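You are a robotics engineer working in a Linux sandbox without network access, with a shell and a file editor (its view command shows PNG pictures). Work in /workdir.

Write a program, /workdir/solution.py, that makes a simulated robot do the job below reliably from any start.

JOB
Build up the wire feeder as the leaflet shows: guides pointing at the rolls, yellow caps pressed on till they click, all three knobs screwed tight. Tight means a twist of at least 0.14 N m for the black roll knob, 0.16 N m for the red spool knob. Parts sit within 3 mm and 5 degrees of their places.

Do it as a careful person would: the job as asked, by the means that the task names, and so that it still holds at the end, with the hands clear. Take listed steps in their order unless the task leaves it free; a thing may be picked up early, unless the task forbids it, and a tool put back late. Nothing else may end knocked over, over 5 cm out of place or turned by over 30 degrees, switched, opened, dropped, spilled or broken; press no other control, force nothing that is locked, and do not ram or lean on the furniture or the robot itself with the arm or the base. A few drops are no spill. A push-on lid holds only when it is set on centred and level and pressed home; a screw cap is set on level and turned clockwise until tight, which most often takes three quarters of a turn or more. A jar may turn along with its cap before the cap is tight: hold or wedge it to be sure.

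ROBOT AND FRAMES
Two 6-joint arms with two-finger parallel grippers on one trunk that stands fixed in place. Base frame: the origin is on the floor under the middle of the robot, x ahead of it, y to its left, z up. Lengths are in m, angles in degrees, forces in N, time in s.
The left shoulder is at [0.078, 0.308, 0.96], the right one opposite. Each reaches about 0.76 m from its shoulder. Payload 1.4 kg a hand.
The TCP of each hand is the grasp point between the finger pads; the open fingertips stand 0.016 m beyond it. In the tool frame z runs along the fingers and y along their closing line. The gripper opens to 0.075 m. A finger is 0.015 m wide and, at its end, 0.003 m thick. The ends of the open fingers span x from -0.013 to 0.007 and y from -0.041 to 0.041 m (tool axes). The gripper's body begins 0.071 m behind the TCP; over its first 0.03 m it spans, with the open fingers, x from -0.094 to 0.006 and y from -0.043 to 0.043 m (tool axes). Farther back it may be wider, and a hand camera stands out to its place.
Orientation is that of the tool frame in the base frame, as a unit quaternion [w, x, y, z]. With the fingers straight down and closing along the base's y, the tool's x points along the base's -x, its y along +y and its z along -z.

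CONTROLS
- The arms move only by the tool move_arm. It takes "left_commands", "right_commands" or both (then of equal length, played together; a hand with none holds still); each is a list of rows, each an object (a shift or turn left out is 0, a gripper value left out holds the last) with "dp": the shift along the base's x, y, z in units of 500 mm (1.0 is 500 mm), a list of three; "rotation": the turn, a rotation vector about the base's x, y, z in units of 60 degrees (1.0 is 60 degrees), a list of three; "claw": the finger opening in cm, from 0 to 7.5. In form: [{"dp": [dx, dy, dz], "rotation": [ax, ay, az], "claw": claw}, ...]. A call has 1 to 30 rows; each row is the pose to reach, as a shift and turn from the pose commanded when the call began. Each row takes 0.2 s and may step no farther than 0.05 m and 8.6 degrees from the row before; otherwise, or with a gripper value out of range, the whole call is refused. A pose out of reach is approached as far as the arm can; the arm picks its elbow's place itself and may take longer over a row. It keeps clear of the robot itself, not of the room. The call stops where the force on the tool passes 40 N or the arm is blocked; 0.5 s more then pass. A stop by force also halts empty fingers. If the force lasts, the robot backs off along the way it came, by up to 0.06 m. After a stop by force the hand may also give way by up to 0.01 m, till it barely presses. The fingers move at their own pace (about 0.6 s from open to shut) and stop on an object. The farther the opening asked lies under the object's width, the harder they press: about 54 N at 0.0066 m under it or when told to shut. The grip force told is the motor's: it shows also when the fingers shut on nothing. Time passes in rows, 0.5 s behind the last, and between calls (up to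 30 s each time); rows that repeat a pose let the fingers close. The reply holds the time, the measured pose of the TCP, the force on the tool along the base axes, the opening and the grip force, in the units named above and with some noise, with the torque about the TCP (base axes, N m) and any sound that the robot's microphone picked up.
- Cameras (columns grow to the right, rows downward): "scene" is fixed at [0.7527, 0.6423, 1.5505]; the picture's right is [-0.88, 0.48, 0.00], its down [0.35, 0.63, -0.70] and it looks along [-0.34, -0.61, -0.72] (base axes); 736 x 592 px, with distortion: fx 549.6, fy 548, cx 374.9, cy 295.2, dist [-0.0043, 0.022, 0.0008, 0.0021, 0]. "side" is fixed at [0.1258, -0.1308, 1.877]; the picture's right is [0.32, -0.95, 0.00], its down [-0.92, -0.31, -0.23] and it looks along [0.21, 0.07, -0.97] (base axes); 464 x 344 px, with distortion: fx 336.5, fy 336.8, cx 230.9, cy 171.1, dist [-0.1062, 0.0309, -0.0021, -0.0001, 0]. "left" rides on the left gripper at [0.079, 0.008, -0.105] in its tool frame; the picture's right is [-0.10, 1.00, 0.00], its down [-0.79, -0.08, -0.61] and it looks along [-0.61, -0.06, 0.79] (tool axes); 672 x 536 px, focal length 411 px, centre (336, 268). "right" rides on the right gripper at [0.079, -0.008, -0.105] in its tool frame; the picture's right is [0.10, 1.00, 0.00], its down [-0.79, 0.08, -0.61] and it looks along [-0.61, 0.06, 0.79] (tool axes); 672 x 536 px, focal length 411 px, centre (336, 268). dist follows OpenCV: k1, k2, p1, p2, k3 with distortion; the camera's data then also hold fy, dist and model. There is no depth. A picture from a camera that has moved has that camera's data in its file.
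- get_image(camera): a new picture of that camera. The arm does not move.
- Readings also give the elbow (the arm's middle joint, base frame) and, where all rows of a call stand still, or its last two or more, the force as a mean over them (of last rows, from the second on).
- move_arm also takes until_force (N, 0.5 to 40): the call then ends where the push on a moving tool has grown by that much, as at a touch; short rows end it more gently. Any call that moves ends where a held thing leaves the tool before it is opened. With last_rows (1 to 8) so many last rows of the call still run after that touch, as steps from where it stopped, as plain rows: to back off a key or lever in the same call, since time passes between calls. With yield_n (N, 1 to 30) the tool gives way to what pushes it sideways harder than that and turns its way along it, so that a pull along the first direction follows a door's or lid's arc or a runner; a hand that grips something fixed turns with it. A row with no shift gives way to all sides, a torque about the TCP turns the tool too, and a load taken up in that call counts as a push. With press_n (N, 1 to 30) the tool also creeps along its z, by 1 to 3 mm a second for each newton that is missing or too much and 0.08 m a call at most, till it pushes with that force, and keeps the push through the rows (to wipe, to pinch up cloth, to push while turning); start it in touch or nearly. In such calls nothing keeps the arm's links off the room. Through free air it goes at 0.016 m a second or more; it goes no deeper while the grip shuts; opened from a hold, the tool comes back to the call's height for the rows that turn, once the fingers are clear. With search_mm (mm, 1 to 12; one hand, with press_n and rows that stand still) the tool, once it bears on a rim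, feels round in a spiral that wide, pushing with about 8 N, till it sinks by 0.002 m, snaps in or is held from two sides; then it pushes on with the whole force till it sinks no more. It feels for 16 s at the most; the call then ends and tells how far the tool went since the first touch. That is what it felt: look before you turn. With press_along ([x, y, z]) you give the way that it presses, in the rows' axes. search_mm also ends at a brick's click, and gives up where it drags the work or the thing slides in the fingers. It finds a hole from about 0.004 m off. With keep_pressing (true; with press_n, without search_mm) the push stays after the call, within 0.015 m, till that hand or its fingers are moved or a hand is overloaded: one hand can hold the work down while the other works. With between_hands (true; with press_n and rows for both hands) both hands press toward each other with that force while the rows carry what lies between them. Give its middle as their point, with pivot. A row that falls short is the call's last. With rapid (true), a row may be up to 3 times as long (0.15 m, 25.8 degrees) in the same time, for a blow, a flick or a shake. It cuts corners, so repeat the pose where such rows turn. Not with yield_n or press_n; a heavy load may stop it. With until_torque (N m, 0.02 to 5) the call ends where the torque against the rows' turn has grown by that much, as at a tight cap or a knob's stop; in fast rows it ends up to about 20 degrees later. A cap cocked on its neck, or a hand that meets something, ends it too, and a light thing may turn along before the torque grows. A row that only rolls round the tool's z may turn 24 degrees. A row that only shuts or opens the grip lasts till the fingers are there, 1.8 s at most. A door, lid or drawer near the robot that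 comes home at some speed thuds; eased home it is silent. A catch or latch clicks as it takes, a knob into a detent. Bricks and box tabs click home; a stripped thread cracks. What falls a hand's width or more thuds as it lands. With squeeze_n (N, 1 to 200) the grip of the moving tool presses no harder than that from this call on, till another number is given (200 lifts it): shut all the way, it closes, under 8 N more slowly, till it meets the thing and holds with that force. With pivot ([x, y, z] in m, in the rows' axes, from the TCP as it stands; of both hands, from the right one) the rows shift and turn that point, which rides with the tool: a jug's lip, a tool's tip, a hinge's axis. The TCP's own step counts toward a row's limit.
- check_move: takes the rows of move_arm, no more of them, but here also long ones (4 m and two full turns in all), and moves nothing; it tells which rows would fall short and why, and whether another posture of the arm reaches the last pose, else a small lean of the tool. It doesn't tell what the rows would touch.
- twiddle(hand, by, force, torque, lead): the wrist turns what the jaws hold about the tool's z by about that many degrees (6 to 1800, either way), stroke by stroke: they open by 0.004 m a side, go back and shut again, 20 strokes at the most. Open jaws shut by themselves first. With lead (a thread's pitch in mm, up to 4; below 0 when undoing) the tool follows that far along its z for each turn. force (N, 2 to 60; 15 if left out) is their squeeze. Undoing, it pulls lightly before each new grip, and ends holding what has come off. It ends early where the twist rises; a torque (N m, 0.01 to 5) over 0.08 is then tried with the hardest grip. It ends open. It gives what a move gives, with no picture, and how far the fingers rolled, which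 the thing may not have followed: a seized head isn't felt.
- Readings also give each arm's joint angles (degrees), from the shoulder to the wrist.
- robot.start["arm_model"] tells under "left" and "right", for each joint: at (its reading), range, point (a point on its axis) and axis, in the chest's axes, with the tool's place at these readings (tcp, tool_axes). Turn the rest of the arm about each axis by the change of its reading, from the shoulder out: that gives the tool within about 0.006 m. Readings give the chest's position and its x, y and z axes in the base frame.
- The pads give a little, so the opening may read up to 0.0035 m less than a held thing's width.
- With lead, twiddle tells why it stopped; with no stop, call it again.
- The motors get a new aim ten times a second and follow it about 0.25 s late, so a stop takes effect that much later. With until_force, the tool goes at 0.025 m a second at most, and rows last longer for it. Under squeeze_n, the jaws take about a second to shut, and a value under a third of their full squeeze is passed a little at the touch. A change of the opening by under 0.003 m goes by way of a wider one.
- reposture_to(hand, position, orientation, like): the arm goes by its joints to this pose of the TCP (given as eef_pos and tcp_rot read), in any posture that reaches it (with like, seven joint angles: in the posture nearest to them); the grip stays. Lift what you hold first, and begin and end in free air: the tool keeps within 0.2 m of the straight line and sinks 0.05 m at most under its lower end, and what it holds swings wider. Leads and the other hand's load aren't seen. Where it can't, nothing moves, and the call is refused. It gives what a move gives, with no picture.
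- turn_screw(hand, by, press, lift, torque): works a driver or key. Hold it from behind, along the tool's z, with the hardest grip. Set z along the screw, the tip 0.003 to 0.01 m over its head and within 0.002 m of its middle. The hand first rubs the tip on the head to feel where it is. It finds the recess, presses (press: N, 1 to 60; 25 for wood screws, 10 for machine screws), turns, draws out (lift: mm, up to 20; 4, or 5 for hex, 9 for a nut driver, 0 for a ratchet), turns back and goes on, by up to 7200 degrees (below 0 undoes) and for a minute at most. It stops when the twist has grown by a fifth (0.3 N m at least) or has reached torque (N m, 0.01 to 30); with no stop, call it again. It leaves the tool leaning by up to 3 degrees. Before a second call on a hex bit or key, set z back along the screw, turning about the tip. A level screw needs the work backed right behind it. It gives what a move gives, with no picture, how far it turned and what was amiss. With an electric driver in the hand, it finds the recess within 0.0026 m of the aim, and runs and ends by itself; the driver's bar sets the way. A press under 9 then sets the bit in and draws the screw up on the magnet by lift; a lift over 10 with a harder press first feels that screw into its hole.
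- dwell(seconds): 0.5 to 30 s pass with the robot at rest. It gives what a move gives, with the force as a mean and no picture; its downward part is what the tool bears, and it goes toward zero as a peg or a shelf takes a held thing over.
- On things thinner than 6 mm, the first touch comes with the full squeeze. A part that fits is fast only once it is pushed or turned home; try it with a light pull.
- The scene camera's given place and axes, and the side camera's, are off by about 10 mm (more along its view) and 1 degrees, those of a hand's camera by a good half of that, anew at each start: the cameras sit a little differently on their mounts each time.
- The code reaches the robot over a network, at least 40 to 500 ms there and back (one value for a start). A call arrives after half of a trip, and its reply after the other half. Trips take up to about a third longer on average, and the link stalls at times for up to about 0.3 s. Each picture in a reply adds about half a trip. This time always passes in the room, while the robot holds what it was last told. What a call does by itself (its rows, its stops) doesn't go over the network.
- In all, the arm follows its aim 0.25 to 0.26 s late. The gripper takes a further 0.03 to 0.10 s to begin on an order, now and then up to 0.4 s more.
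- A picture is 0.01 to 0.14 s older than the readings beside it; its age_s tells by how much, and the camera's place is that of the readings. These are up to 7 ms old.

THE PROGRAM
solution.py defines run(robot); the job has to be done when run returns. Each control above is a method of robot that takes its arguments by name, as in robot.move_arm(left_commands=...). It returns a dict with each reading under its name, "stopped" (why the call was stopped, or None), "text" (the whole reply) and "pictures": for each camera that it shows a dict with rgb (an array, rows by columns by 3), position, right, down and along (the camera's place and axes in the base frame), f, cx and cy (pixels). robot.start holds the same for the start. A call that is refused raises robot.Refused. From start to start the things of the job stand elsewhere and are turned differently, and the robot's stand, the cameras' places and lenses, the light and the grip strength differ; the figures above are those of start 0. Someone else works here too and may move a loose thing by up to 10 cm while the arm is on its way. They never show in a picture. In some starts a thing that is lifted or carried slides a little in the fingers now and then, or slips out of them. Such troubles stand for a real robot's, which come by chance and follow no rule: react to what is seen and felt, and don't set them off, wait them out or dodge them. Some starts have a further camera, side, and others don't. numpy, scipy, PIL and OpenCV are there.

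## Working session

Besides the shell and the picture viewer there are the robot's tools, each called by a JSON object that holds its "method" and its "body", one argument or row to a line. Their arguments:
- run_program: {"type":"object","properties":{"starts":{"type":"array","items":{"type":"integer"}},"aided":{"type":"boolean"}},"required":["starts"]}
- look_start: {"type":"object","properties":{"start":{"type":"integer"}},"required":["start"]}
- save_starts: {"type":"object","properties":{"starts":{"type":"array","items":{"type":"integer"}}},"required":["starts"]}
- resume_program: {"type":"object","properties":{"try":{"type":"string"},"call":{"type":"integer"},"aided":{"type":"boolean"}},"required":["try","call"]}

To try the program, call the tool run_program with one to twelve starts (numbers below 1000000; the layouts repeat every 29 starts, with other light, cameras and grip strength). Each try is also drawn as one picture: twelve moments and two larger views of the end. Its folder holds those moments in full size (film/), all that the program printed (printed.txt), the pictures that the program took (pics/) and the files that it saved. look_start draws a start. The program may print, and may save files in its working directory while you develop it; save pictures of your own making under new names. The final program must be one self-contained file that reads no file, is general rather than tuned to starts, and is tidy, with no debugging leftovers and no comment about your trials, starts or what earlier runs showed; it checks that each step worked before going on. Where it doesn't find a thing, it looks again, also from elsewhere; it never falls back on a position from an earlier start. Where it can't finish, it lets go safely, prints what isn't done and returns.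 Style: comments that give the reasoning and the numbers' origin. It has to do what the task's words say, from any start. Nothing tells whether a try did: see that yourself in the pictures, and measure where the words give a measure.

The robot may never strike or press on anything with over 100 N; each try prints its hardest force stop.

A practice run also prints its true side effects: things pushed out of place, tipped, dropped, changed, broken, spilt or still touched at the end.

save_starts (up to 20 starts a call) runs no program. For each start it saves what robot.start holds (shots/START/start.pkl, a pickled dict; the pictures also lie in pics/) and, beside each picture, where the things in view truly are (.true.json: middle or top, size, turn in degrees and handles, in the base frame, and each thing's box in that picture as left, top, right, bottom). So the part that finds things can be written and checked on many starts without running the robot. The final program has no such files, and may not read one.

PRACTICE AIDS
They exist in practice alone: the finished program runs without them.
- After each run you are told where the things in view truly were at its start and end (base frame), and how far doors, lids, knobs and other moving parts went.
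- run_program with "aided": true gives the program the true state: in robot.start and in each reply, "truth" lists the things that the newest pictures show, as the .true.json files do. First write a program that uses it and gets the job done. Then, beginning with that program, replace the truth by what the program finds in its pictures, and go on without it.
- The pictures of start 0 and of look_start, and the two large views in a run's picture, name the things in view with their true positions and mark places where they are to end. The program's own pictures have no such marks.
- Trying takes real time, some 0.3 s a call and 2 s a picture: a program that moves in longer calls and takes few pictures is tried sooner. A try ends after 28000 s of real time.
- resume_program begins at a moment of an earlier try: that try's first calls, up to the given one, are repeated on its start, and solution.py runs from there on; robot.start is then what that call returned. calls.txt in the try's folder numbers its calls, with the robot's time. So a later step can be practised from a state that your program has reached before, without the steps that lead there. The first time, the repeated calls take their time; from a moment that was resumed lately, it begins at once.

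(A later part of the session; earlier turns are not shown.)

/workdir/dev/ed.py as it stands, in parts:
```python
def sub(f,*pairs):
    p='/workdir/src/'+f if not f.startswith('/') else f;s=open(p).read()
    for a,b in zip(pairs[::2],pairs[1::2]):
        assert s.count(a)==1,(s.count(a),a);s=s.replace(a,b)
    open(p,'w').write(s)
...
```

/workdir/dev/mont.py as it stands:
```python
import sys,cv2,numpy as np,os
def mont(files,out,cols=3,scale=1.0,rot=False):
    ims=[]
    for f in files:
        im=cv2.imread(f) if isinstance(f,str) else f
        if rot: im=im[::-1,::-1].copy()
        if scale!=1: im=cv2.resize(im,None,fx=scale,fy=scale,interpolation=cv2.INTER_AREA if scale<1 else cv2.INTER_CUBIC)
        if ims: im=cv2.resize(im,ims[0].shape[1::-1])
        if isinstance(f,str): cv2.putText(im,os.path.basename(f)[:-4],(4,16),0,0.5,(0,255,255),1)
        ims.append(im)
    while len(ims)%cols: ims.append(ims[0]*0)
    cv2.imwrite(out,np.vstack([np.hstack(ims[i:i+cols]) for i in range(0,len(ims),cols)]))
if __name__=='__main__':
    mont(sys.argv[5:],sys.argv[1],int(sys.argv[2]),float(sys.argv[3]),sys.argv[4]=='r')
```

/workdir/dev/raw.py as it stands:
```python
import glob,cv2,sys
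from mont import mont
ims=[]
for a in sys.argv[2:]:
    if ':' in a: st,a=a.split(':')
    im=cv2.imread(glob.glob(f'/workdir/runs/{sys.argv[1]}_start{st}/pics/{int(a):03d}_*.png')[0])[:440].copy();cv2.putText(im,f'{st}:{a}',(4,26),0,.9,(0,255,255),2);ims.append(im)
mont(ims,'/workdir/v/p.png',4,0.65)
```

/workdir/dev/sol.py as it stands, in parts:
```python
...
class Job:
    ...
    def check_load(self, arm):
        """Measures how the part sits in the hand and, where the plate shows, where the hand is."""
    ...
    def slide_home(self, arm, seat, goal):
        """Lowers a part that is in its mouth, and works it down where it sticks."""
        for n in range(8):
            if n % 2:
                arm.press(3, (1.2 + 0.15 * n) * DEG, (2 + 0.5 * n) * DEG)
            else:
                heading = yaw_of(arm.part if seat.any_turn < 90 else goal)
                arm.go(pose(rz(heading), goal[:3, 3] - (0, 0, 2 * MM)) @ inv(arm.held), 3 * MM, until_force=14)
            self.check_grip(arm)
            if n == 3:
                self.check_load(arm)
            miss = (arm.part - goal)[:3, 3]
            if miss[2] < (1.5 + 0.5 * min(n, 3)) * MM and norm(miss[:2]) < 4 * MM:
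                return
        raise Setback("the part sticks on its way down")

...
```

View /workdir/v/p.png

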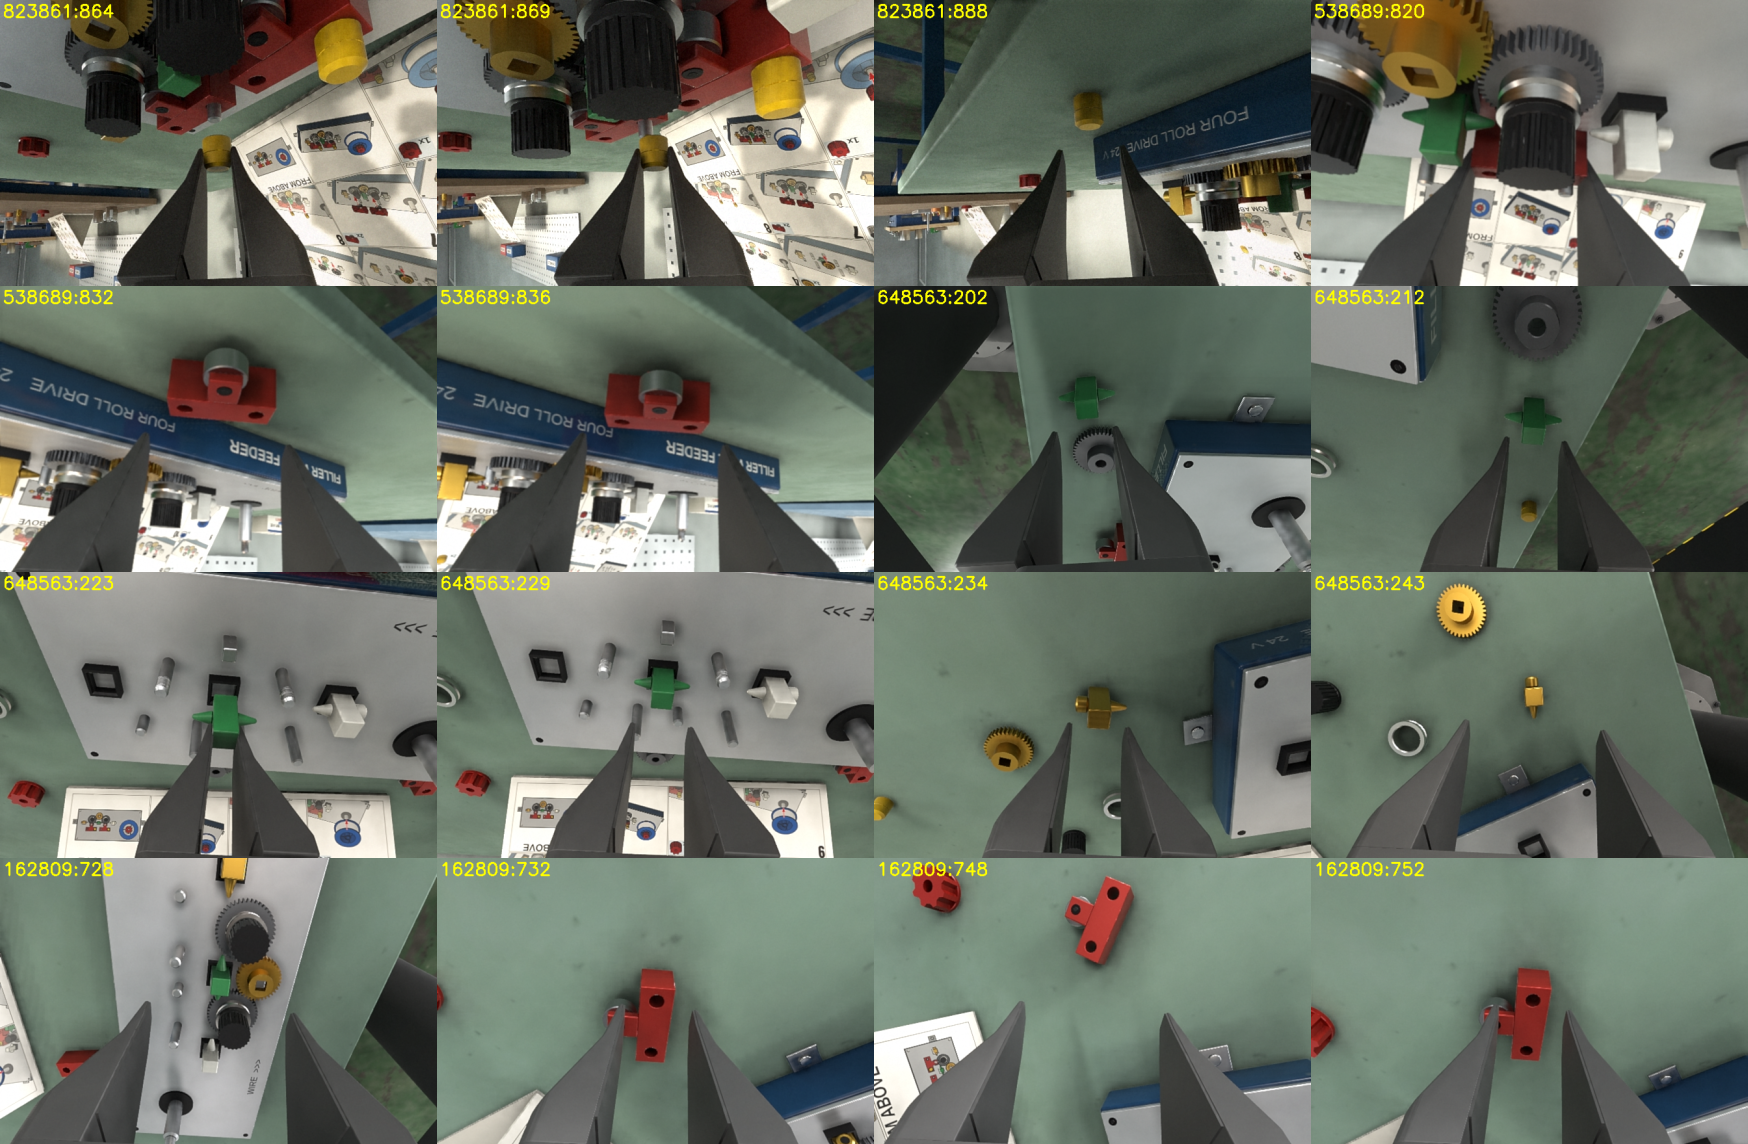

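```bash
cd /workdir/dev; cp ../solution.py solution_028.py; python - <<'E'
from ed import *
sub('p7_job.py','''            if n == 3:
                self.check_load(arm)
''','''            if n == 3:
                with contextlib.suppress(Setback):      # this low down, a fitted part may hide it from the camera
                    self.check_load(arm)
''')
E
python build.py final; diff solution_028.py ../solution.py; python -m py_compile sol.py && md5sum ../solution.py
```

```text
1945c1945,1946
<                 self.check_load(arm)
---
>                 with contextlib.suppress(Setback):      # this low down, a fitted part may hide it from the camera
>                     self.check_load(arm)
440cb369b0df61f0f7b451bd5a1d507b  ../solution.py
```

{"method": "run_program", "body": {
  "starts": [718863,200202,91834,957517,228861,324743,66786,814347,160643,813266,965775,451058]
}}

```text
start 718863: the program ran to its end; ended at 1959 s after 918 calls; force stops 0; side effects: none; picture: runs/029_start718863/film.png
truly, at the start (base frame, m): white inlet guide middle [0.335, 0.216, 0.756], turned 38.0 degrees; green middle guide middle [0.475, 0.333, 0.756], turned 84.0 degrees; brass outlet guide middle [0.351, -0.146, 0.756], turned 126.0 degrees; brass pinion middle [0.334, -0.034, 0.75], turned 176.0 degrees; grey drive gear middle [0.292, 0.128, 0.75], turned 51.0 degrees; steel feed roll middle [0.425, 0.312, 0.746], turned -73.0 degrees; red pressure arm middle [0.554, 0.304, 0.752], turned 61.0 degrees; grey drive gear middle [0.595, -0.027, 0.75], turned 129.0 degrees; steel feed roll middle [0.387, -0.327, 0.746], turned 48.0 degrees; red pressure arm middle [0.345, -0.236, 0.752], turned 48.0 degrees; blue wire spool middle [0.586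, 0.48, 0.762], turned 125.0 degrees; black roll knob middle [0.361, 0.417, 0.751], turned 28.0 degrees; yellow pivot cap middle [0.412, 0.457, 0.748], turned -173.0 degrees; black roll knob middle [0.462, -0.274, 0.751], turned 57.0 degrees; yellow pivot cap middle [0.313, -0.38, 0.748], turned 175.0 degrees; red spool knob middle [0.552, -0.309, 0.75], turned -164.0 degrees
truly, at the end (base frame, m): white inlet guide middle [0.438, 0.071, 0.798], turned -91.0 degrees; green middle guide middle [0.438, -0.004, 0.798], turned 90.0 degrees; brass outlet guide middle [0.439, -0.081, 0.798], turned -90.0 degrees; brass pinion middle [0.405, -0.005, 0.792], turned 180.0 degrees; grey drive gear middle [0.423, 0.031, 0.792], turned 20.0 degrees; steel feed roll middle [0.422, 0.032, 0.796], turned -132.0 degrees; red pressure arm middle [0.46, 0.031, 0.794], turned -90.0 degrees; grey drive gear middle [0.423, -0.041, 0.792], turned 116.0 degrees; steel feed roll middle [0.423, -0.041, 0.796], turned 65.0 degrees; red pressure arm middle [0.461, -0.041, 0.794], turned -90.0 degrees; blue wire spool middle [0.471, 0.158, 0.807], turned 75.0 degrees; black roll knob middle [0.423, 0.031, 0.813], turned -31.0 degrees; yellow pivot cap middle [0.472, 0.051, 0.816], turned 127.0 degrees; black roll knob middle [0.423, -0.041, 0.813], turned 102.0 degrees; yellow pivot cap middle [0.472, -0.021, 0.816], turned -125.0 degrees; red spool knob middle [0.471, 0.158, 0.84], turned -75.0 degrees
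The wire feeder is built up.

start 200202: the program ran to its end; ended at 2128 s after 956 calls; force stops 0; side effects: none; picture: runs/029_start200202/film.png
truly, at the start (base frame, m): white inlet guide middle [0.48, 0.307, 0.756], turned 124.0 degrees; green middle guide middle [0.363, 0.225, 0.756], turned -135.0 degrees; brass outlet guide middle [0.394, -0.227, 0.756], turned -35.0 degrees; brass pinion middle [0.369, -0.046, 0.75], turned 53.0 degrees; grey drive gear middle [0.632, 0.012, 0.75], turned -83.0 degrees; steel feed roll middle [0.613, 0.295, 0.746], turned -88.0 degrees; red pressure arm middle [0.476, 0.231, 0.752], turned 172.0 degrees; grey drive gear middle [0.637, -0.071, 0.75], turned -14.0 degrees; steel feed roll middle [0.393, -0.284, 0.746], turned -95.0 degrees; red pressure arm middle [0.433, -0.399, 0.752], turned -117.0 degrees; blue wire spool middle [0.605, 0.426, 0.762], turned -172.0 degrees; black roll knob middle [0.503, 0.369, 0.751], turned 147.0 degrees; yellow pivot cap middle [0.386, 0.402, 0.748], turned -21.0 degrees; black roll knob middle [0.602, -0.362, 0.751], turned -150.0 degrees; yellow pivot cap middle [0.502, -0.437, 0.748], turned 117.0 degrees; red spool knob middle [0.537, -0.301, 0.75], turned 126.0 degrees
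truly, at the end (base frame, m): white inlet guide middle [0.489, 0.021, 0.798], turned -90.0 degrees; green middle guide middle [0.488, -0.055, 0.798], turned -90.0 degrees; brass outlet guide middle [0.488, -0.131, 0.798], turned -90.0 degrees; brass pinion middle [0.455, -0.055, 0.792], turned 0.0 degrees; grey drive gear middle [0.473, -0.091, 0.792], turned -45.0 degrees; steel feed roll middle [0.473, -0.091, 0.796], turned -101.0 degrees; red pressure arm middle [0.51, -0.091, 0.794], turned -90.0 degrees; grey drive gear middle [0.473, -0.019, 0.792], turned -38.0 degrees; steel feed roll middle [0.473, -0.019, 0.796], turned -94.0 degrees; red pressure arm middle [0.51, -0.019, 0.794], turned -90.0 degrees; blue wire spool middle [0.521, 0.108, 0.807], turned 120.0 degrees; black roll knob middle [0.473, -0.019, 0.813], turned 105.0 degrees; yellow pivot cap middle [0.522, -0.071, 0.816], turned -67.0 degrees; black roll knob middle [0.473, -0.091, 0.813], turned -83.0 degrees; yellow pivot cap middle [0.522, 0.001, 0.816], turned 160.0 degrees; red spool knob middle [0.521, 0.108, 0.84], turned 179.0 degrees
The wire feeder is built up.

start 91834: the program ran to its end; ended at 2373 s after 1115 calls; force stops 0; side effects: none; picture: runs/029_start91834/film.png
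truly, at the start (base frame, m): white inlet guide middle [0.423, 0.122, 0.756], turned -60.0 degrees; green middle guide middle [0.477, 0.221, 0.756], turned -176.0 degrees; brass outlet guide middle [0.429, -0.169, 0.756], turned 69.0 degrees; brass pinion middle [0.436, -0.357, 0.75], turned -151.0 degrees; grey drive gear middle [0.602, 0.474, 0.75], turned 85.0 degrees; steel feed roll middle [0.52, 0.292, 0.746], turned -122.0 degrees; red pressure arm middle [0.729, 0.23, 0.752], turned -37.0 degrees; grey drive gear middle [0.625, -0.244, 0.75], turned 147.0 degrees; steel feed roll middle [0.52, -0.359, 0.746], turned 133.0 degrees; red pressure arm middle [0.487, -0.28, 0.752], turned 22.0 degrees; blue wire spool middle [0.625, 0.348, 0.762], turned 110.0 degrees; black roll knob middle [0.414, 0.342, 0.751], turned -104.0 degrees; yellow pivot cap middle [0.502, 0.374, 0.748], turned 107.0 degrees; black roll knob middle [0.581, -0.455, 0.751], turned 105.0 degrees; yellow pivot cap middle [0.478, -0.415, 0.748], turned -41.0 degrees; red spool knob middle [0.659, -0.419, 0.75], turned -27.0 degrees
truly, at the end (base frame, m): white inlet guide middle [0.539, 0.021, 0.798], turned -89.0 degrees; green middle guide middle [0.539, -0.055, 0.798], turned -92.0 degrees; brass outlet guide middle [0.538, -0.131, 0.798], turned -89.0 degrees; brass pinion middle [0.505, -0.055, 0.792], turned -180.0 degrees; grey drive gear middle [0.523, -0.091, 0.792], turned 45.0 degrees; steel feed roll middle [0.523, -0.091, 0.796], turned -140.0 degrees; red pressure arm middle [0.56, -0.09, 0.794], turned -90.0 degrees; grey drive gear middle [0.523, -0.019, 0.792], turned 154.0 degrees; steel feed roll middle [0.523, -0.019, 0.796], turned 161.0 degrees; red pressure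 arm middle [0.561, -0.019, 0.794], turned -90.0 degrees; blue wire spool middle [0.571, 0.108, 0.807], turned 75.0 degrees; black roll knob middle [0.523, -0.091, 0.813], turned -149.0 degrees; yellow pivot cap middle [0.572, 0.001, 0.816], turned 60.0 degrees; black roll knob middle [0.523, -0.019, 0.813], turned 165.0 degrees; yellow pivot cap middle [0.572, -0.071, 0.816], turned 2.0 degrees; red spool knob middle [0.571, 0.108, 0.84], turned 75.0 degrees
grey drive gear: the part is not found within reach
The wire feeder is built up.

start 957517: the program ran to its end; ended at 2656 s after 1160 calls; force stops 0; side effects: none; picture: runs/029_start957517/film.png
truly, at the start (base frame, m): white inlet guide middle [0.394, -0.01, 0.756], turned -105.0 degrees; green middle guide middle [0.457, 0.196, 0.756], turned 58.0 degrees; brass outlet guide middle [0.419, -0.404, 0.756], turned 26.0 degrees; brass pinion middle [0.423, -0.321, 0.75], turned -173.0 degrees; grey drive gear middle [0.664, 0.103, 0.75], turned -92.0 degrees; steel feed roll middle [0.559, 0.264, 0.746], turned -135.0 degrees; red pressure arm middle [0.392, 0.285, 0.752], turned 97.0 degrees; grey drive gear middle [0.669, -0.548, 0.75], turned 61.0 degrees; steel feed roll middle [0.494, -0.362, 0.746], turned 140.0 degrees; red pressure arm middle [0.619, -0.331, 0.752], turned 37.0 degrees; blue wire spool middle [0.738, 0.266, 0.762], turned -120.0 degrees; black roll knob middle [0.496, 0.317, 0.751], turned 141.0 degrees; yellow pivot cap middle [0.399, 0.352, 0.748], turned 77.0 degrees; black roll knob middle [0.588, -0.437, 0.751], turned 9.0 degrees; yellow pivot cap middle [0.456, -0.459, 0.748], turned 33.0 degrees; red spool knob middle [0.727, -0.369, 0.75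], turned -72.0 degrees
truly, at the end (base frame, m): white inlet guide middle [0.538, -0.079, 0.798], turned -90.0 degrees; green middle guide middle [0.538, -0.155, 0.798], turned 90.0 degrees; brass outlet guide middle [0.538, -0.231, 0.798], turned -89.0 degrees; brass pinion middle [0.505, -0.155, 0.792], turned 180.0 degrees; grey drive gear middle [0.523, -0.119, 0.792], turned -158.0 degrees; steel feed roll middle [0.523, -0.191, 0.796], turned 165.0 degrees; red pressure arm middle [0.56, -0.119, 0.794], turned -90.0 degrees; grey drive gear middle [0.523, -0.191, 0.792], turned 73.0 degrees; steel feed roll middle [0.523, -0.119, 0.796], turned 153.0 degrees; red pressure arm middle [0.56, -0.191, 0.794], turned -90.0 degrees; blue wire spool middle [0.571, 0.008, 0.807], turned -164.0 degrees; black roll knob middle [0.523, -0.191, 0.813], turned 66.0 degrees; yellow pivot cap middle [0.572, -0.171, 0.816], turned -10.0 degrees; black roll knob middle [0.523, -0.119, 0.813], turned 38.0 degrees; yellow pivot cap middle [0.572, -0.099, 0.816], turned 65.0 degrees; red spool knob middle [0.571, 0.008, 0.84], turned -15.0 degrees
The wire feeder is built up.

start 228861: the program ran to its end; ended at 1984 s after 982 calls; force stops 0; side effects: none; picture: runs/029_start228861/film.png
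truly, at the start (base frame, m): white inlet guide middle [0.374, 0.273, 0.756], turned -9.0 degrees; green middle guide middle [0.433, 0.346, 0.756], turned -132.0 degrees; brass outlet guide middle [0.354, -0.12, 0.756], turned -97.0 degrees; brass pinion middle [0.576, -0.173, 0.75], turned -100.0 degrees; grey drive gear middle [0.384, 0.209, 0.75], turned 80.0 degrees; steel feed roll middle [0.488, 0.387, 0.746], turned -124.0 degrees; red pressure arm middle [0.561, 0.376, 0.752], turned 48.0 degrees; grey drive gear middle [0.367, 0.038, 0.75], turned -19.0 degrees; steel feed roll middle [0.426, -0.259, 0.746], turned 146.0 degrees; red pressure arm middle [0.622, 0.081, 0.752], turned -43.0 degrees; blue wire spool middle [0.795, 0.378, 0.762], turned -129.0 degrees; black roll knob middle [0.49, 0.502, 0.751], turned -101.0 degrees; yellow pivot cap middle [0.403, 0.453, 0.748], turned 36.0 degrees; black roll knob middle [0.367, -0.4, 0.751], turned 108.0 degrees; yellow pivot cap middle [0.401, -0.207, 0.748], turned -158.0 degrees; red spool knob middle [0.504, -0.396, 0.75], turned 29.0 degrees
truly, at the end (base frame, m): white inlet guide middle [0.488, 0.071, 0.798], turned -91.0 degrees; green middle guide middle [0.488, -0.005, 0.798], turned -90.0 degrees; brass outlet guide middle [0.488, -0.081, 0.798], turned -90.0 degrees; brass pinion middle [0.455, -0.005, 0.792], turned -90.0 degrees; grey drive gear middle [0.473, -0.041, 0.792], turned 73.0 degrees; steel feed roll middle [0.473, 0.031, 0.796], turned 161.0 degrees; red pressure arm middle [0.511, 0.031, 0.794], turned -91.0 degrees; grey drive gear middle [0.473, 0.031, 0.792], turned -1.0 degrees; steel feed roll middle [0.473, -0.041, 0.796], turned 145.0 degrees; red pressure arm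 middle [0.51, -0.041, 0.794], turned -90.0 degrees; blue wire spool middle [0.521, 0.158, 0.807], turned -150.0 degrees; black roll knob middle [0.473, 0.031, 0.813], turned -162.0 degrees; yellow pivot cap middle [0.522, 0.051, 0.816], turned -24.0 degrees; black roll knob middle [0.473, -0.041, 0.813], turned 171.0 degrees; yellow pivot cap middle [0.522, -0.021, 0.816], turned -146.0 degrees; red spool knob middle [0.521, 0.158, 0.84], turned 90.0 degrees
blue wire spool: the part is not found within reach
The wire feeder is built up.

start 324743: the program ran to its end; ended at 2295 s after 1045 calls; force stops 0; side effects: none; picture: runs/029_start324743/film.png
truly, at the start (base frame, m): white inlet guide middle [0.325, 0.215, 0.756], turned 60.0 degrees; green middle guide middle [0.367, 0.272, 0.756], turned 44.0 degrees; brass outlet guide middle [0.314, -0.27, 0.756], turned 32.0 degrees; brass pinion middle [0.566, -0.518, 0.75], turned -15.0 degrees; grey drive gear middle [0.299, 0.003, 0.75], turned 144.0 degrees; steel feed roll middle [0.382, 0.178, 0.746], turned -23.0 degrees; red pressure arm middle [0.478, 0.193, 0.752], turned 93.0 degrees; grey drive gear middle [0.505, -0.329, 0.75], turned 172.0 degrees; steel feed roll middle [0.385, -0.354, 0.746], turned 122.0 degrees; red pressure arm middle [0.316, -0.373, 0.752], turned 73.0 degrees; blue wire spool middle [0.447, 0.413, 0.762], turned 11.0 degrees; black roll knob middle [0.548, 0.26, 0.751], turned 171.0 degrees; yellow pivot cap middle [0.35, 0.369, 0.748], turned 123.0 degrees; black roll knob middle [0.448, -0.515, 0.751], turned 5.0 degrees; yellow pivot cap middle [0.418, -0.409, 0.748], turned -97.0 degrees; red spool knob middle [0.61, -0.374, 0.75], turned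 -143.0 degrees
truly, at the end (base frame, m): white inlet guide middle [0.438, -0.029, 0.798], turned -91.0 degrees; green middle guide middle [0.439, -0.105, 0.798], turned -90.0 degrees; brass outlet guide middle [0.438, -0.181, 0.798], turned -88.0 degrees; brass pinion middle [0.405, -0.105, 0.792], turned -1.0 degrees; grey drive gear middle [0.423, -0.069, 0.792], turned 179.0 degrees; steel feed roll middle [0.423, -0.141, 0.796], turned -50.0 degrees; red pressure arm middle [0.46, -0.14, 0.794], turned -90.0 degrees; grey drive gear middle [0.423, -0.141, 0.792], turned -131.0 degrees; steel feed roll middle [0.423, -0.069, 0.796], turned 124.0 degrees; red pressure arm middle [0.46, -0.069, 0.794], turned -90.0 degrees; blue wire spool middle [0.471, 0.058, 0.807], turned -45.0 degrees; black roll knob middle [0.423, -0.141, 0.813], turned 124.0 degrees; yellow pivot cap middle [0.472, -0.121, 0.816], turned 26.0 degrees; black roll knob middle [0.423, -0.069, 0.813], turned 82.0 degrees; yellow pivot cap middle [0.472, -0.049, 0.816], turned -52.0 degrees; red spool knob middle [0.471, 0.058, 0.84], turned -76.0 degrees
Not done: brass outlet guide

start 66786: the program ran to its end; ended at 2279 s after 1036 calls; force stops 0; side effects: none; picture: runs/029_start66786/film.png
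truly, at the start (base frame, m): white inlet guide middle [0.428, 0.388, 0.756], turned -32.0 degrees; green middle guide middle [0.414, 0.444, 0.756], turned 118.0 degrees; brass outlet guide middle [0.525, -0.172, 0.756], turned 82.0 degrees; brass pinion middle [0.448, 0.163, 0.75], turned -86.0 degrees; grey drive gear middle [0.423, 0.289, 0.75], turned 23.0 degrees; steel feed roll middle [0.475, 0.448, 0.746], turned 174.0 degrees; red pressure arm middle [0.416, 0.546, 0.752], turned 160.0 degrees; grey drive gear middle [0.486, -0.235, 0.75], turned -106.0 degrees; steel feed roll middle [0.589, -0.205, 0.746], turned 54.0 degrees; red pressure arm middle [0.414, -0.059, 0.752], turned -122.0 degrees; blue wire spool middle [0.658, 0.473, 0.762], turned -103.0 degrees; black roll knob middle [0.526, 0.494, 0.751], turned -79.0 degrees; yellow pivot cap middle [0.523, 0.603, 0.748], turned -106.0 degrees; black roll knob middle [0.502, -0.422, 0.751], turned 113.0 degrees; yellow pivot cap middle [0.511, -0.318, 0.748], turned -163.0 degrees; red spool knob middle [0.652, -0.252, 0.75], turned -103.0 degrees
truly, at the end (base frame, m): white inlet guide middle [0.538, 0.121, 0.798], turned -89.0 degrees; green middle guide middle [0.538, 0.045, 0.798], turned 89.0 degrees; brass outlet guide middle [0.538, -0.031, 0.798], turned -90.0 degrees; brass pinion middle [0.505, 0.045, 0.792], turned -90.0 degrees; grey drive gear middle [0.523, 0.081, 0.792], turned 9.0 degrees; steel feed roll middle [0.522, 0.081, 0.796], turned 128.0 degrees; red pressure arm middle [0.561, 0.009, 0.794], turned -90.0 degrees; grey drive gear middle [0.523, 0.009, 0.792], turned -91.0 degrees; steel feed roll middle [0.522, 0.009, 0.796], turned 72.0 degrees; red pressure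 arm middle [0.561, 0.081, 0.794], turned -90.0 degrees; blue wire spool middle [0.571, 0.208, 0.807], turned -105.0 degrees; black roll knob middle [0.523, 0.081, 0.813], turned -122.0 degrees; yellow pivot cap middle [0.572, 0.101, 0.816], turned -150.0 degrees; black roll knob middle [0.523, 0.009, 0.813], turned 173.0 degrees; yellow pivot cap middle [0.572, 0.029, 0.816], turned -133.0 degrees; red spool knob middle [0.571, 0.208, 0.84], turned -30.0 degrees
The wire feeder is built up.

start 814347: the program ran to its end; ended at 2312 s after 1076 calls; force stops 0; side effects: none; picture: runs/029_start814347/film.png
truly, at the start (base frame, m): white inlet guide middle [0.464, 0.136, 0.756], turned -138.0 degrees; green middle guide middle [0.405, 0.089, 0.756], turned -25.0 degrees; brass outlet guide middle [0.412, -0.207, 0.756], turned -72.0 degrees; brass pinion middle [0.391, -0.418, 0.75], turned -88.0 degrees; grey drive gear middle [0.409, 0.014, 0.75], turned 124.0 degrees; steel feed roll middle [0.556, 0.21, 0.746], turned -156.0 degrees; red pressure arm middle [0.644, 0.135, 0.752], turned 52.0 degrees; grey drive gear middle [0.522, -0.315, 0.75], turned -26.0 degrees; steel feed roll middle [0.468, -0.472, 0.746], turned 40.0 degrees; red pressure arm middle [0.619, -0.354, 0.752], turned 18.0 degrees; blue wire spool middle [0.747, 0.267, 0.762], turned 66.0 degrees; black roll knob middle [0.483, 0.239, 0.751], turned -31.0 degrees; yellow pivot cap middle [0.585, 0.31, 0.748], turned 152.0 degrees; black roll knob middle [0.499, -0.541, 0.751], turned -97.0 degrees; yellow pivot cap middle [0.481, -0.394, 0.748], turned 122.0 degrees; red spool knob middle [0.732, -0.472, 0.75], turned 108.0 degrees
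truly, at the end (base frame, m): white inlet guide middle [0.539, -0.079, 0.798], turned -89.0 degrees; green middle guide middle [0.539, -0.155, 0.798], turned -90.0 degrees; brass outlet guide middle [0.539, -0.231, 0.798], turned -89.0 degrees; brass pinion middle [0.506, -0.155, 0.792], turned -90.0 degrees; grey drive gear middle [0.523, -0.119, 0.792], turned 78.0 degrees; steel feed roll middle [0.523, -0.191, 0.796], turned 129.0 degrees; red pressure arm middle [0.56, -0.191, 0.794], turned -90.0 degrees; grey drive gear middle [0.523, -0.191, 0.792], turned -18.0 degrees; steel feed roll middle [0.523, -0.118, 0.796], turned 71.0 degrees; red pressure arm middle [0.56, -0.118, 0.794], turned -90.0 degrees; blue wire spool middle [0.571, 0.008, 0.807], turned 75.0 degrees; black roll knob middle [0.523, -0.191, 0.813], turned -90.0 degrees; yellow pivot cap middle [0.572, -0.171, 0.816], turned 121.0 degrees; black roll knob middle [0.523, -0.119, 0.813], turned -54.0 degrees; yellow pivot cap middle [0.572, -0.099, 0.816], turned 152.0 degrees; red spool knob middle [0.571, 0.008, 0.84], turned -180.0 degrees
The wire feeder is built up.

start 160643: the program ran to its end; ended at 2081 s after 982 calls; force stops 0; side effects: none; picture: runs/029_start160643/film.png
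truly, at the start (base frame, m): white inlet guide middle [0.379, 0.107, 0.756], turned -12.0 degrees; green middle guide middle [0.398, 0.155, 0.756], turned -124.0 degrees; brass outlet guide middle [0.324, -0.259, 0.756], turned -31.0 degrees; brass pinion middle [0.601, -0.477, 0.75], turned -158.0 degrees; grey drive gear middle [0.597, -0.04, 0.75], turned 176.0 degrees; steel feed roll middle [0.54, 0.144, 0.746], turned -102.0 degrees; red pressure arm middle [0.364, 0.354, 0.752], turned -22.0 degrees; grey drive gear middle [0.493, -0.33, 0.75], turned 81.0 degrees; steel feed roll middle [0.425, -0.328, 0.746], turned 65.0 degrees; red pressure arm middle [0.581, -0.231, 0.752], turned 70.0 degrees; blue wire spool middle [0.581, 0.253, 0.762], turned 151.0 degrees; black roll knob middle [0.477, 0.332, 0.751], turned -147.0 degrees; yellow pivot cap middle [0.423, 0.223, 0.748], turned 142.0 degrees; black roll knob middle [0.394, -0.518, 0.751], turned -172.0 degrees; yellow pivot cap middle [0.387, -0.413, 0.748], turned -170.0 degrees; red spool knob middle [0.664, -0.365, 0.75], turned -169.0 degrees
truly, at the end (base frame, m): white inlet guide middle [0.439, -0.079, 0.798], turned -90.0 degrees; green middle guide middle [0.439, -0.155, 0.798], turned -90.0 degrees; brass outlet guide middle [0.438, -0.231, 0.798], turned -90.0 degrees; brass pinion middle [0.405, -0.155, 0.792], turned -90.0 degrees; grey drive gear middle [0.423, -0.191, 0.792], turned 156.0 degrees; steel feed roll middle [0.423, -0.191, 0.796], turned -163.0 degrees; red pressure arm middle [0.46, -0.191, 0.794], turned -90.0 degrees; grey drive gear middle [0.423, -0.119, 0.792], turned -180.0 degrees; steel feed roll middle [0.423, -0.119, 0.796], turned 62.0 degrees; red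 pressure arm middle [0.46, -0.119, 0.794], turned -90.0 degrees; blue wire spool middle [0.471, 0.008, 0.807], turned 106.0 degrees; black roll knob middle [0.423, -0.191, 0.813], turned 154.0 degrees; yellow pivot cap middle [0.472, -0.171, 0.816], turned 117.0 degrees; black roll knob middle [0.423, -0.119, 0.813], turned -97.0 degrees; yellow pivot cap middle [0.472, -0.099, 0.816], turned -127.0 degrees; red spool knob middle [0.471, 0.008, 0.84], turned -120.0 degrees
red pressure arm: the part has left the fingers
blue wire spool: the part is not found within reach
The wire feeder is built up.

start 813266: the program ran to its end; ended at 1977 s after 966 calls; force stops 0; side effects: none; picture: runs/029_start813266/film.png
truly, at the start (base frame, m): white inlet guide middle [0.37, 0.376, 0.756], turned -95.0 degrees; green middle guide middle [0.337, 0.428, 0.756], turned 45.0 degrees; brass outlet guide middle [0.355, -0.044, 0.756], turned -107.0 degrees; brass pinion middle [0.394, -0.25, 0.75], turned -163.0 degrees; grey drive gear middle [0.361, 0.52, 0.75], turned 57.0 degrees; steel feed roll middle [0.439, 0.411, 0.746], turned -101.0 degrees; red pressure arm middle [0.653, 0.276, 0.752], turned -91.0 degrees; grey drive gear middle [0.439, -0.158, 0.75], turned -68.0 degrees; steel feed roll middle [0.538, -0.14, 0.746], turned 54.0 degrees; red pressure arm middle [0.641, -0.124, 0.752], turned -144.0 degrees; blue wire spool middle [0.708, 0.451, 0.762], turned -85.0 degrees; black roll knob middle [0.513, 0.444, 0.751], turned -105.0 degrees; yellow pivot cap middle [0.455, 0.561, 0.748], turned 19.0 degrees; black roll knob middle [0.506, -0.21, 0.751], turned -151.0 degrees; yellow pivot cap middle [0.533, -0.316, 0.748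], turned 108.0 degrees; red spool knob middle [0.626, -0.209, 0.75], turned 150.0 degrees
truly, at the end (base frame, m): white inlet guide middle [0.488, 0.121, 0.798], turned -90.0 degrees; green middle guide middle [0.488, 0.045, 0.798], turned 90.0 degrees; brass outlet guide middle [0.488, -0.031, 0.798], turned -89.0 degrees; brass pinion middle [0.455, 0.045, 0.792], turned -180.0 degrees; grey drive gear middle [0.473, 0.081, 0.792], turned 11.0 degrees; steel feed roll middle [0.473, 0.081, 0.796], turned -114.0 degrees; red pressure arm middle [0.511, 0.081, 0.794], turned -90.0 degrees; grey drive gear middle [0.473, 0.009, 0.792], turned -12.0 degrees; steel feed roll middle [0.473, 0.009, 0.796], turned 69.0 degrees; red pressure arm middle [0.511, 0.009, 0.794], turned -90.0 degrees; blue wire spool middle [0.521, 0.208, 0.807], turned -105.0 degrees; black roll knob middle [0.473, 0.081, 0.813], turned -134.0 degrees; yellow pivot cap middle [0.522, 0.101, 0.816], turned -41.0 degrees; black roll knob middle [0.473, 0.009, 0.813], turned -120.0 degrees; yellow pivot cap middle [0.522, 0.029, 0.816], turned 136.0 degrees; red spool knob middle [0.521, 0.208, 0.84], turned -135.0 degrees
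The wire feeder is built up.

start 965775: the program ran to its end; ended at 2363 s after 1000 calls; force stops 0; side effects: none; picture: runs/029_start965775/film.png
truly, at the start (base frame, m): white inlet guide middle [0.383, -0.002, 0.756], turned -98.0 degrees; green middle guide middle [0.385, 0.118, 0.756], turned -71.0 degrees; brass outlet guide middle [0.413, -0.335, 0.756], turned -144.0 degrees; brass pinion middle [0.493, -0.314, 0.75], turned 67.0 degrees; grey drive gear middle [0.672, -0.081, 0.75], turned 28.0 degrees; steel feed roll middle [0.433, 0.183, 0.746], turned 48.0 degrees; red pressure arm middle [0.477, 0.42, 0.752], turned -134.0 degrees; grey drive gear middle [0.668, -0.437, 0.75], turned -139.0 degrees; steel feed roll middle [0.484, -0.388, 0.746], turned 105.0 degrees; red pressure arm middle [0.377, -0.247, 0.752], turned -25.0 degrees; blue wire spool middle [0.539, 0.197, 0.762], turned 78.0 degrees; black roll knob middle [0.412, 0.307, 0.751], turned -69.0 degrees; yellow pivot cap middle [0.364, 0.189, 0.748], turned 43.0 degrees; black roll knob middle [0.455, -0.527, 0.751], turned 89.0 degrees; yellow pivot cap middle [0.536, -0.522, 0.748], turned -166.0 degrees; red spool knob middle [0.424, -0.422, 0.75], turned 58.0 degrees
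truly, at the end (base frame, m): white inlet guide middle [0.488, -0.079, 0.798], turned -89.0 degrees; green middle guide middle [0.488, -0.154, 0.798], turned -90.0 degrees; brass outlet guide middle [0.489, -0.23, 0.798], turned -90.0 degrees; brass pinion middle [0.455, -0.155, 0.792], turned 90.0 degrees; grey drive gear middle [0.473, -0.191, 0.792], turned 47.0 degrees; steel feed roll middle [0.473, -0.19, 0.796], turned 16.0 degrees; red pressure arm middle [0.51, -0.19, 0.794], turned -91.0 degrees; grey drive gear middle [0.473, -0.119, 0.792], turned -99.0 degrees; steel feed roll middle [0.473, -0.119, 0.796], turned 123.0 degrees; red pressure arm middle [0.51, -0.119, 0.794], turned -90.0 degrees; blue wire spool middle [0.521, 0.008, 0.807], turned 75.0 degrees; black roll knob middle [0.473, -0.191, 0.813], turned 167.0 degrees; yellow pivot cap middle [0.522, -0.171, 0.816], turned 0.0 degrees; black roll knob middle [0.473, -0.119, 0.813], turned 163.0 degrees; yellow pivot cap middle [0.522, -0.099, 0.816], turned -121.0 degrees; red spool knob middle [0.521, 0.008, 0.84], turned 119.0 degrees
grey drive gear: the part is not found within reach
The wire feeder is built up.

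start 451058: the program ran to its end; ended at 1989 s after 963 calls; force stops 0; side effects: none; picture: runs/029_start451058/film.png
truly, at the start (base frame, m): white inlet guide middle [0.431, 0.246, 0.756], turned 89.0 degrees; green middle guide middle [0.317, 0.196, 0.756], turned 148.0 degrees; brass outlet guide middle [0.313, -0.261, 0.756], turned 95.0 degrees; brass pinion middle [0.593, -0.241, 0.75], turned -92.0 degrees; grey drive gear middle [0.511, 0.196, 0.75], turned 20.0 degrees; steel feed roll middle [0.324, 0.254, 0.746], turned 92.0 degrees; red pressure arm middle [0.512, 0.372, 0.752], turned 125.0 degrees; grey drive gear middle [0.37, -0.396, 0.75], turned 160.0 degrees; steel feed roll middle [0.497, -0.283, 0.746], turned 3.0 degrees; red pressure arm middle [0.487, -0.516, 0.752], turned -29.0 degrees; blue wire spool middle [0.644, 0.275, 0.762], turned 38.0 degrees; black roll knob middle [0.385, 0.28, 0.751], turned -117.0 degrees; yellow pivot cap middle [0.397, 0.41, 0.748], turned 51.0 degrees; black roll knob middle [0.406, -0.488, 0.751], turned 155.0 degrees; yellow pivot cap middle [0.353, -0.337, 0.748], turned -61.0 degrees; red spool knob middle [0.564, -0.309, 0.75], turned 101.0 degrees
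truly, at the end (base frame, m): white inlet guide middle [0.439, -0.029, 0.798], turned -89.0 degrees; green middle guide middle [0.439, -0.105, 0.798], turned 90.0 degrees; brass outlet guide middle [0.439, -0.181, 0.798], turned -89.0 degrees; brass pinion middle [0.405, -0.105, 0.792], turned -90.0 degrees; grey drive gear middle [0.423, -0.141, 0.792], turned -43.0 degrees; steel feed roll middle [0.423, -0.069, 0.796], turned 47.0 degrees; red pressure arm middle [0.46, -0.141, 0.794], turned -89.0 degrees; grey drive gear middle [0.423, -0.069, 0.792], turned -92.0 degrees; steel feed roll middle [0.423, -0.141, 0.796], turned -3.0 degrees; red pressure arm middle [0.461, -0.069, 0.794], turned -90.0 degrees; blue wire spool middle [0.471, 0.058, 0.807], turned 0.0 degrees; black roll knob middle [0.423, -0.141, 0.813], turned -144.0 degrees; yellow pivot cap middle [0.472, -0.121, 0.816], turned -7.0 degrees; black roll knob middle [0.423, -0.069, 0.813], turned -129.0 degrees; yellow pivot cap middle [0.472, -0.049, 0.816], turned -29.0 degrees; red spool knob middle [0.471, 0.058, 0.84], turned 164.0 degrees
steel feed roll: the part is not found within reach
The wire feeder is built up.
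```

```bash
cd /workdir/dev; s=324743; ls ../runs/029_start$s/pics | grep png | sort -n | sed 's/.png//;s/_left/l/;s/_right/r/' | tr '\n' ' '; cat ../runs/029_start$s/pics/$(ls ../runs/029_start$s/pics | grep json | sort -n | tail -1)
```

```text
000l 000r 000_scene 000_side 011_scene 018l 023l 028l 033l 038l 043l 049l 054l 059l 064l 069l 074l 079l 084l 093r 097r 102r 107r 112r 117r 123r 128r 132r 137r 141r 146r 150r 155r 163l 174l 177l 185l 191l 201l 203l 205l 213l 222r 233r 235r 241r 246r 254r 256r 263r 269r 279r 282r 288r 293r 298r 307r 314r 319r 329r 336r 341r 353r 361r 366r 371r 382r 389r 397r 522r 530l 538l 542l 550l 559r 676r 680r 686r 696r 698r 701r 707r 717l 731l 740r 749r 756r 761r 769r 771r 777r 784l 794l 800l 805l 810l 818l 825l 833r 844r 846r 849r 856r 864l 980l 987r 991r 995r 999r 1003r 1007r 1015l 1019l 1023l 1027l 1031l 1035l 1039l 1043l 1050r 1054r 1058r 1062r 1066r 1070r 1075r 1079r 1083r 1087r 1091r 1095r 1099r 1103r 1107r 1111r {"position": [0.3119, -0.1291, 0.9773], "right": [-0.4684, 0.8189, -0.3317], "down": [0.6439, 0.5736, 0.5064], "along": [0.605, 0.0237, -0.7959], "f": 411.0, "cx": 336.0, "cy": 268.0, "age_s": 0.047}
```

```bash
cd /workdir/dev; python raw.py 029 324743:987 991 995 999 1003 1007 1015 1019 1023 1027 1031 1035 1099 1103 1107 1111
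```

```text
(no output)
```

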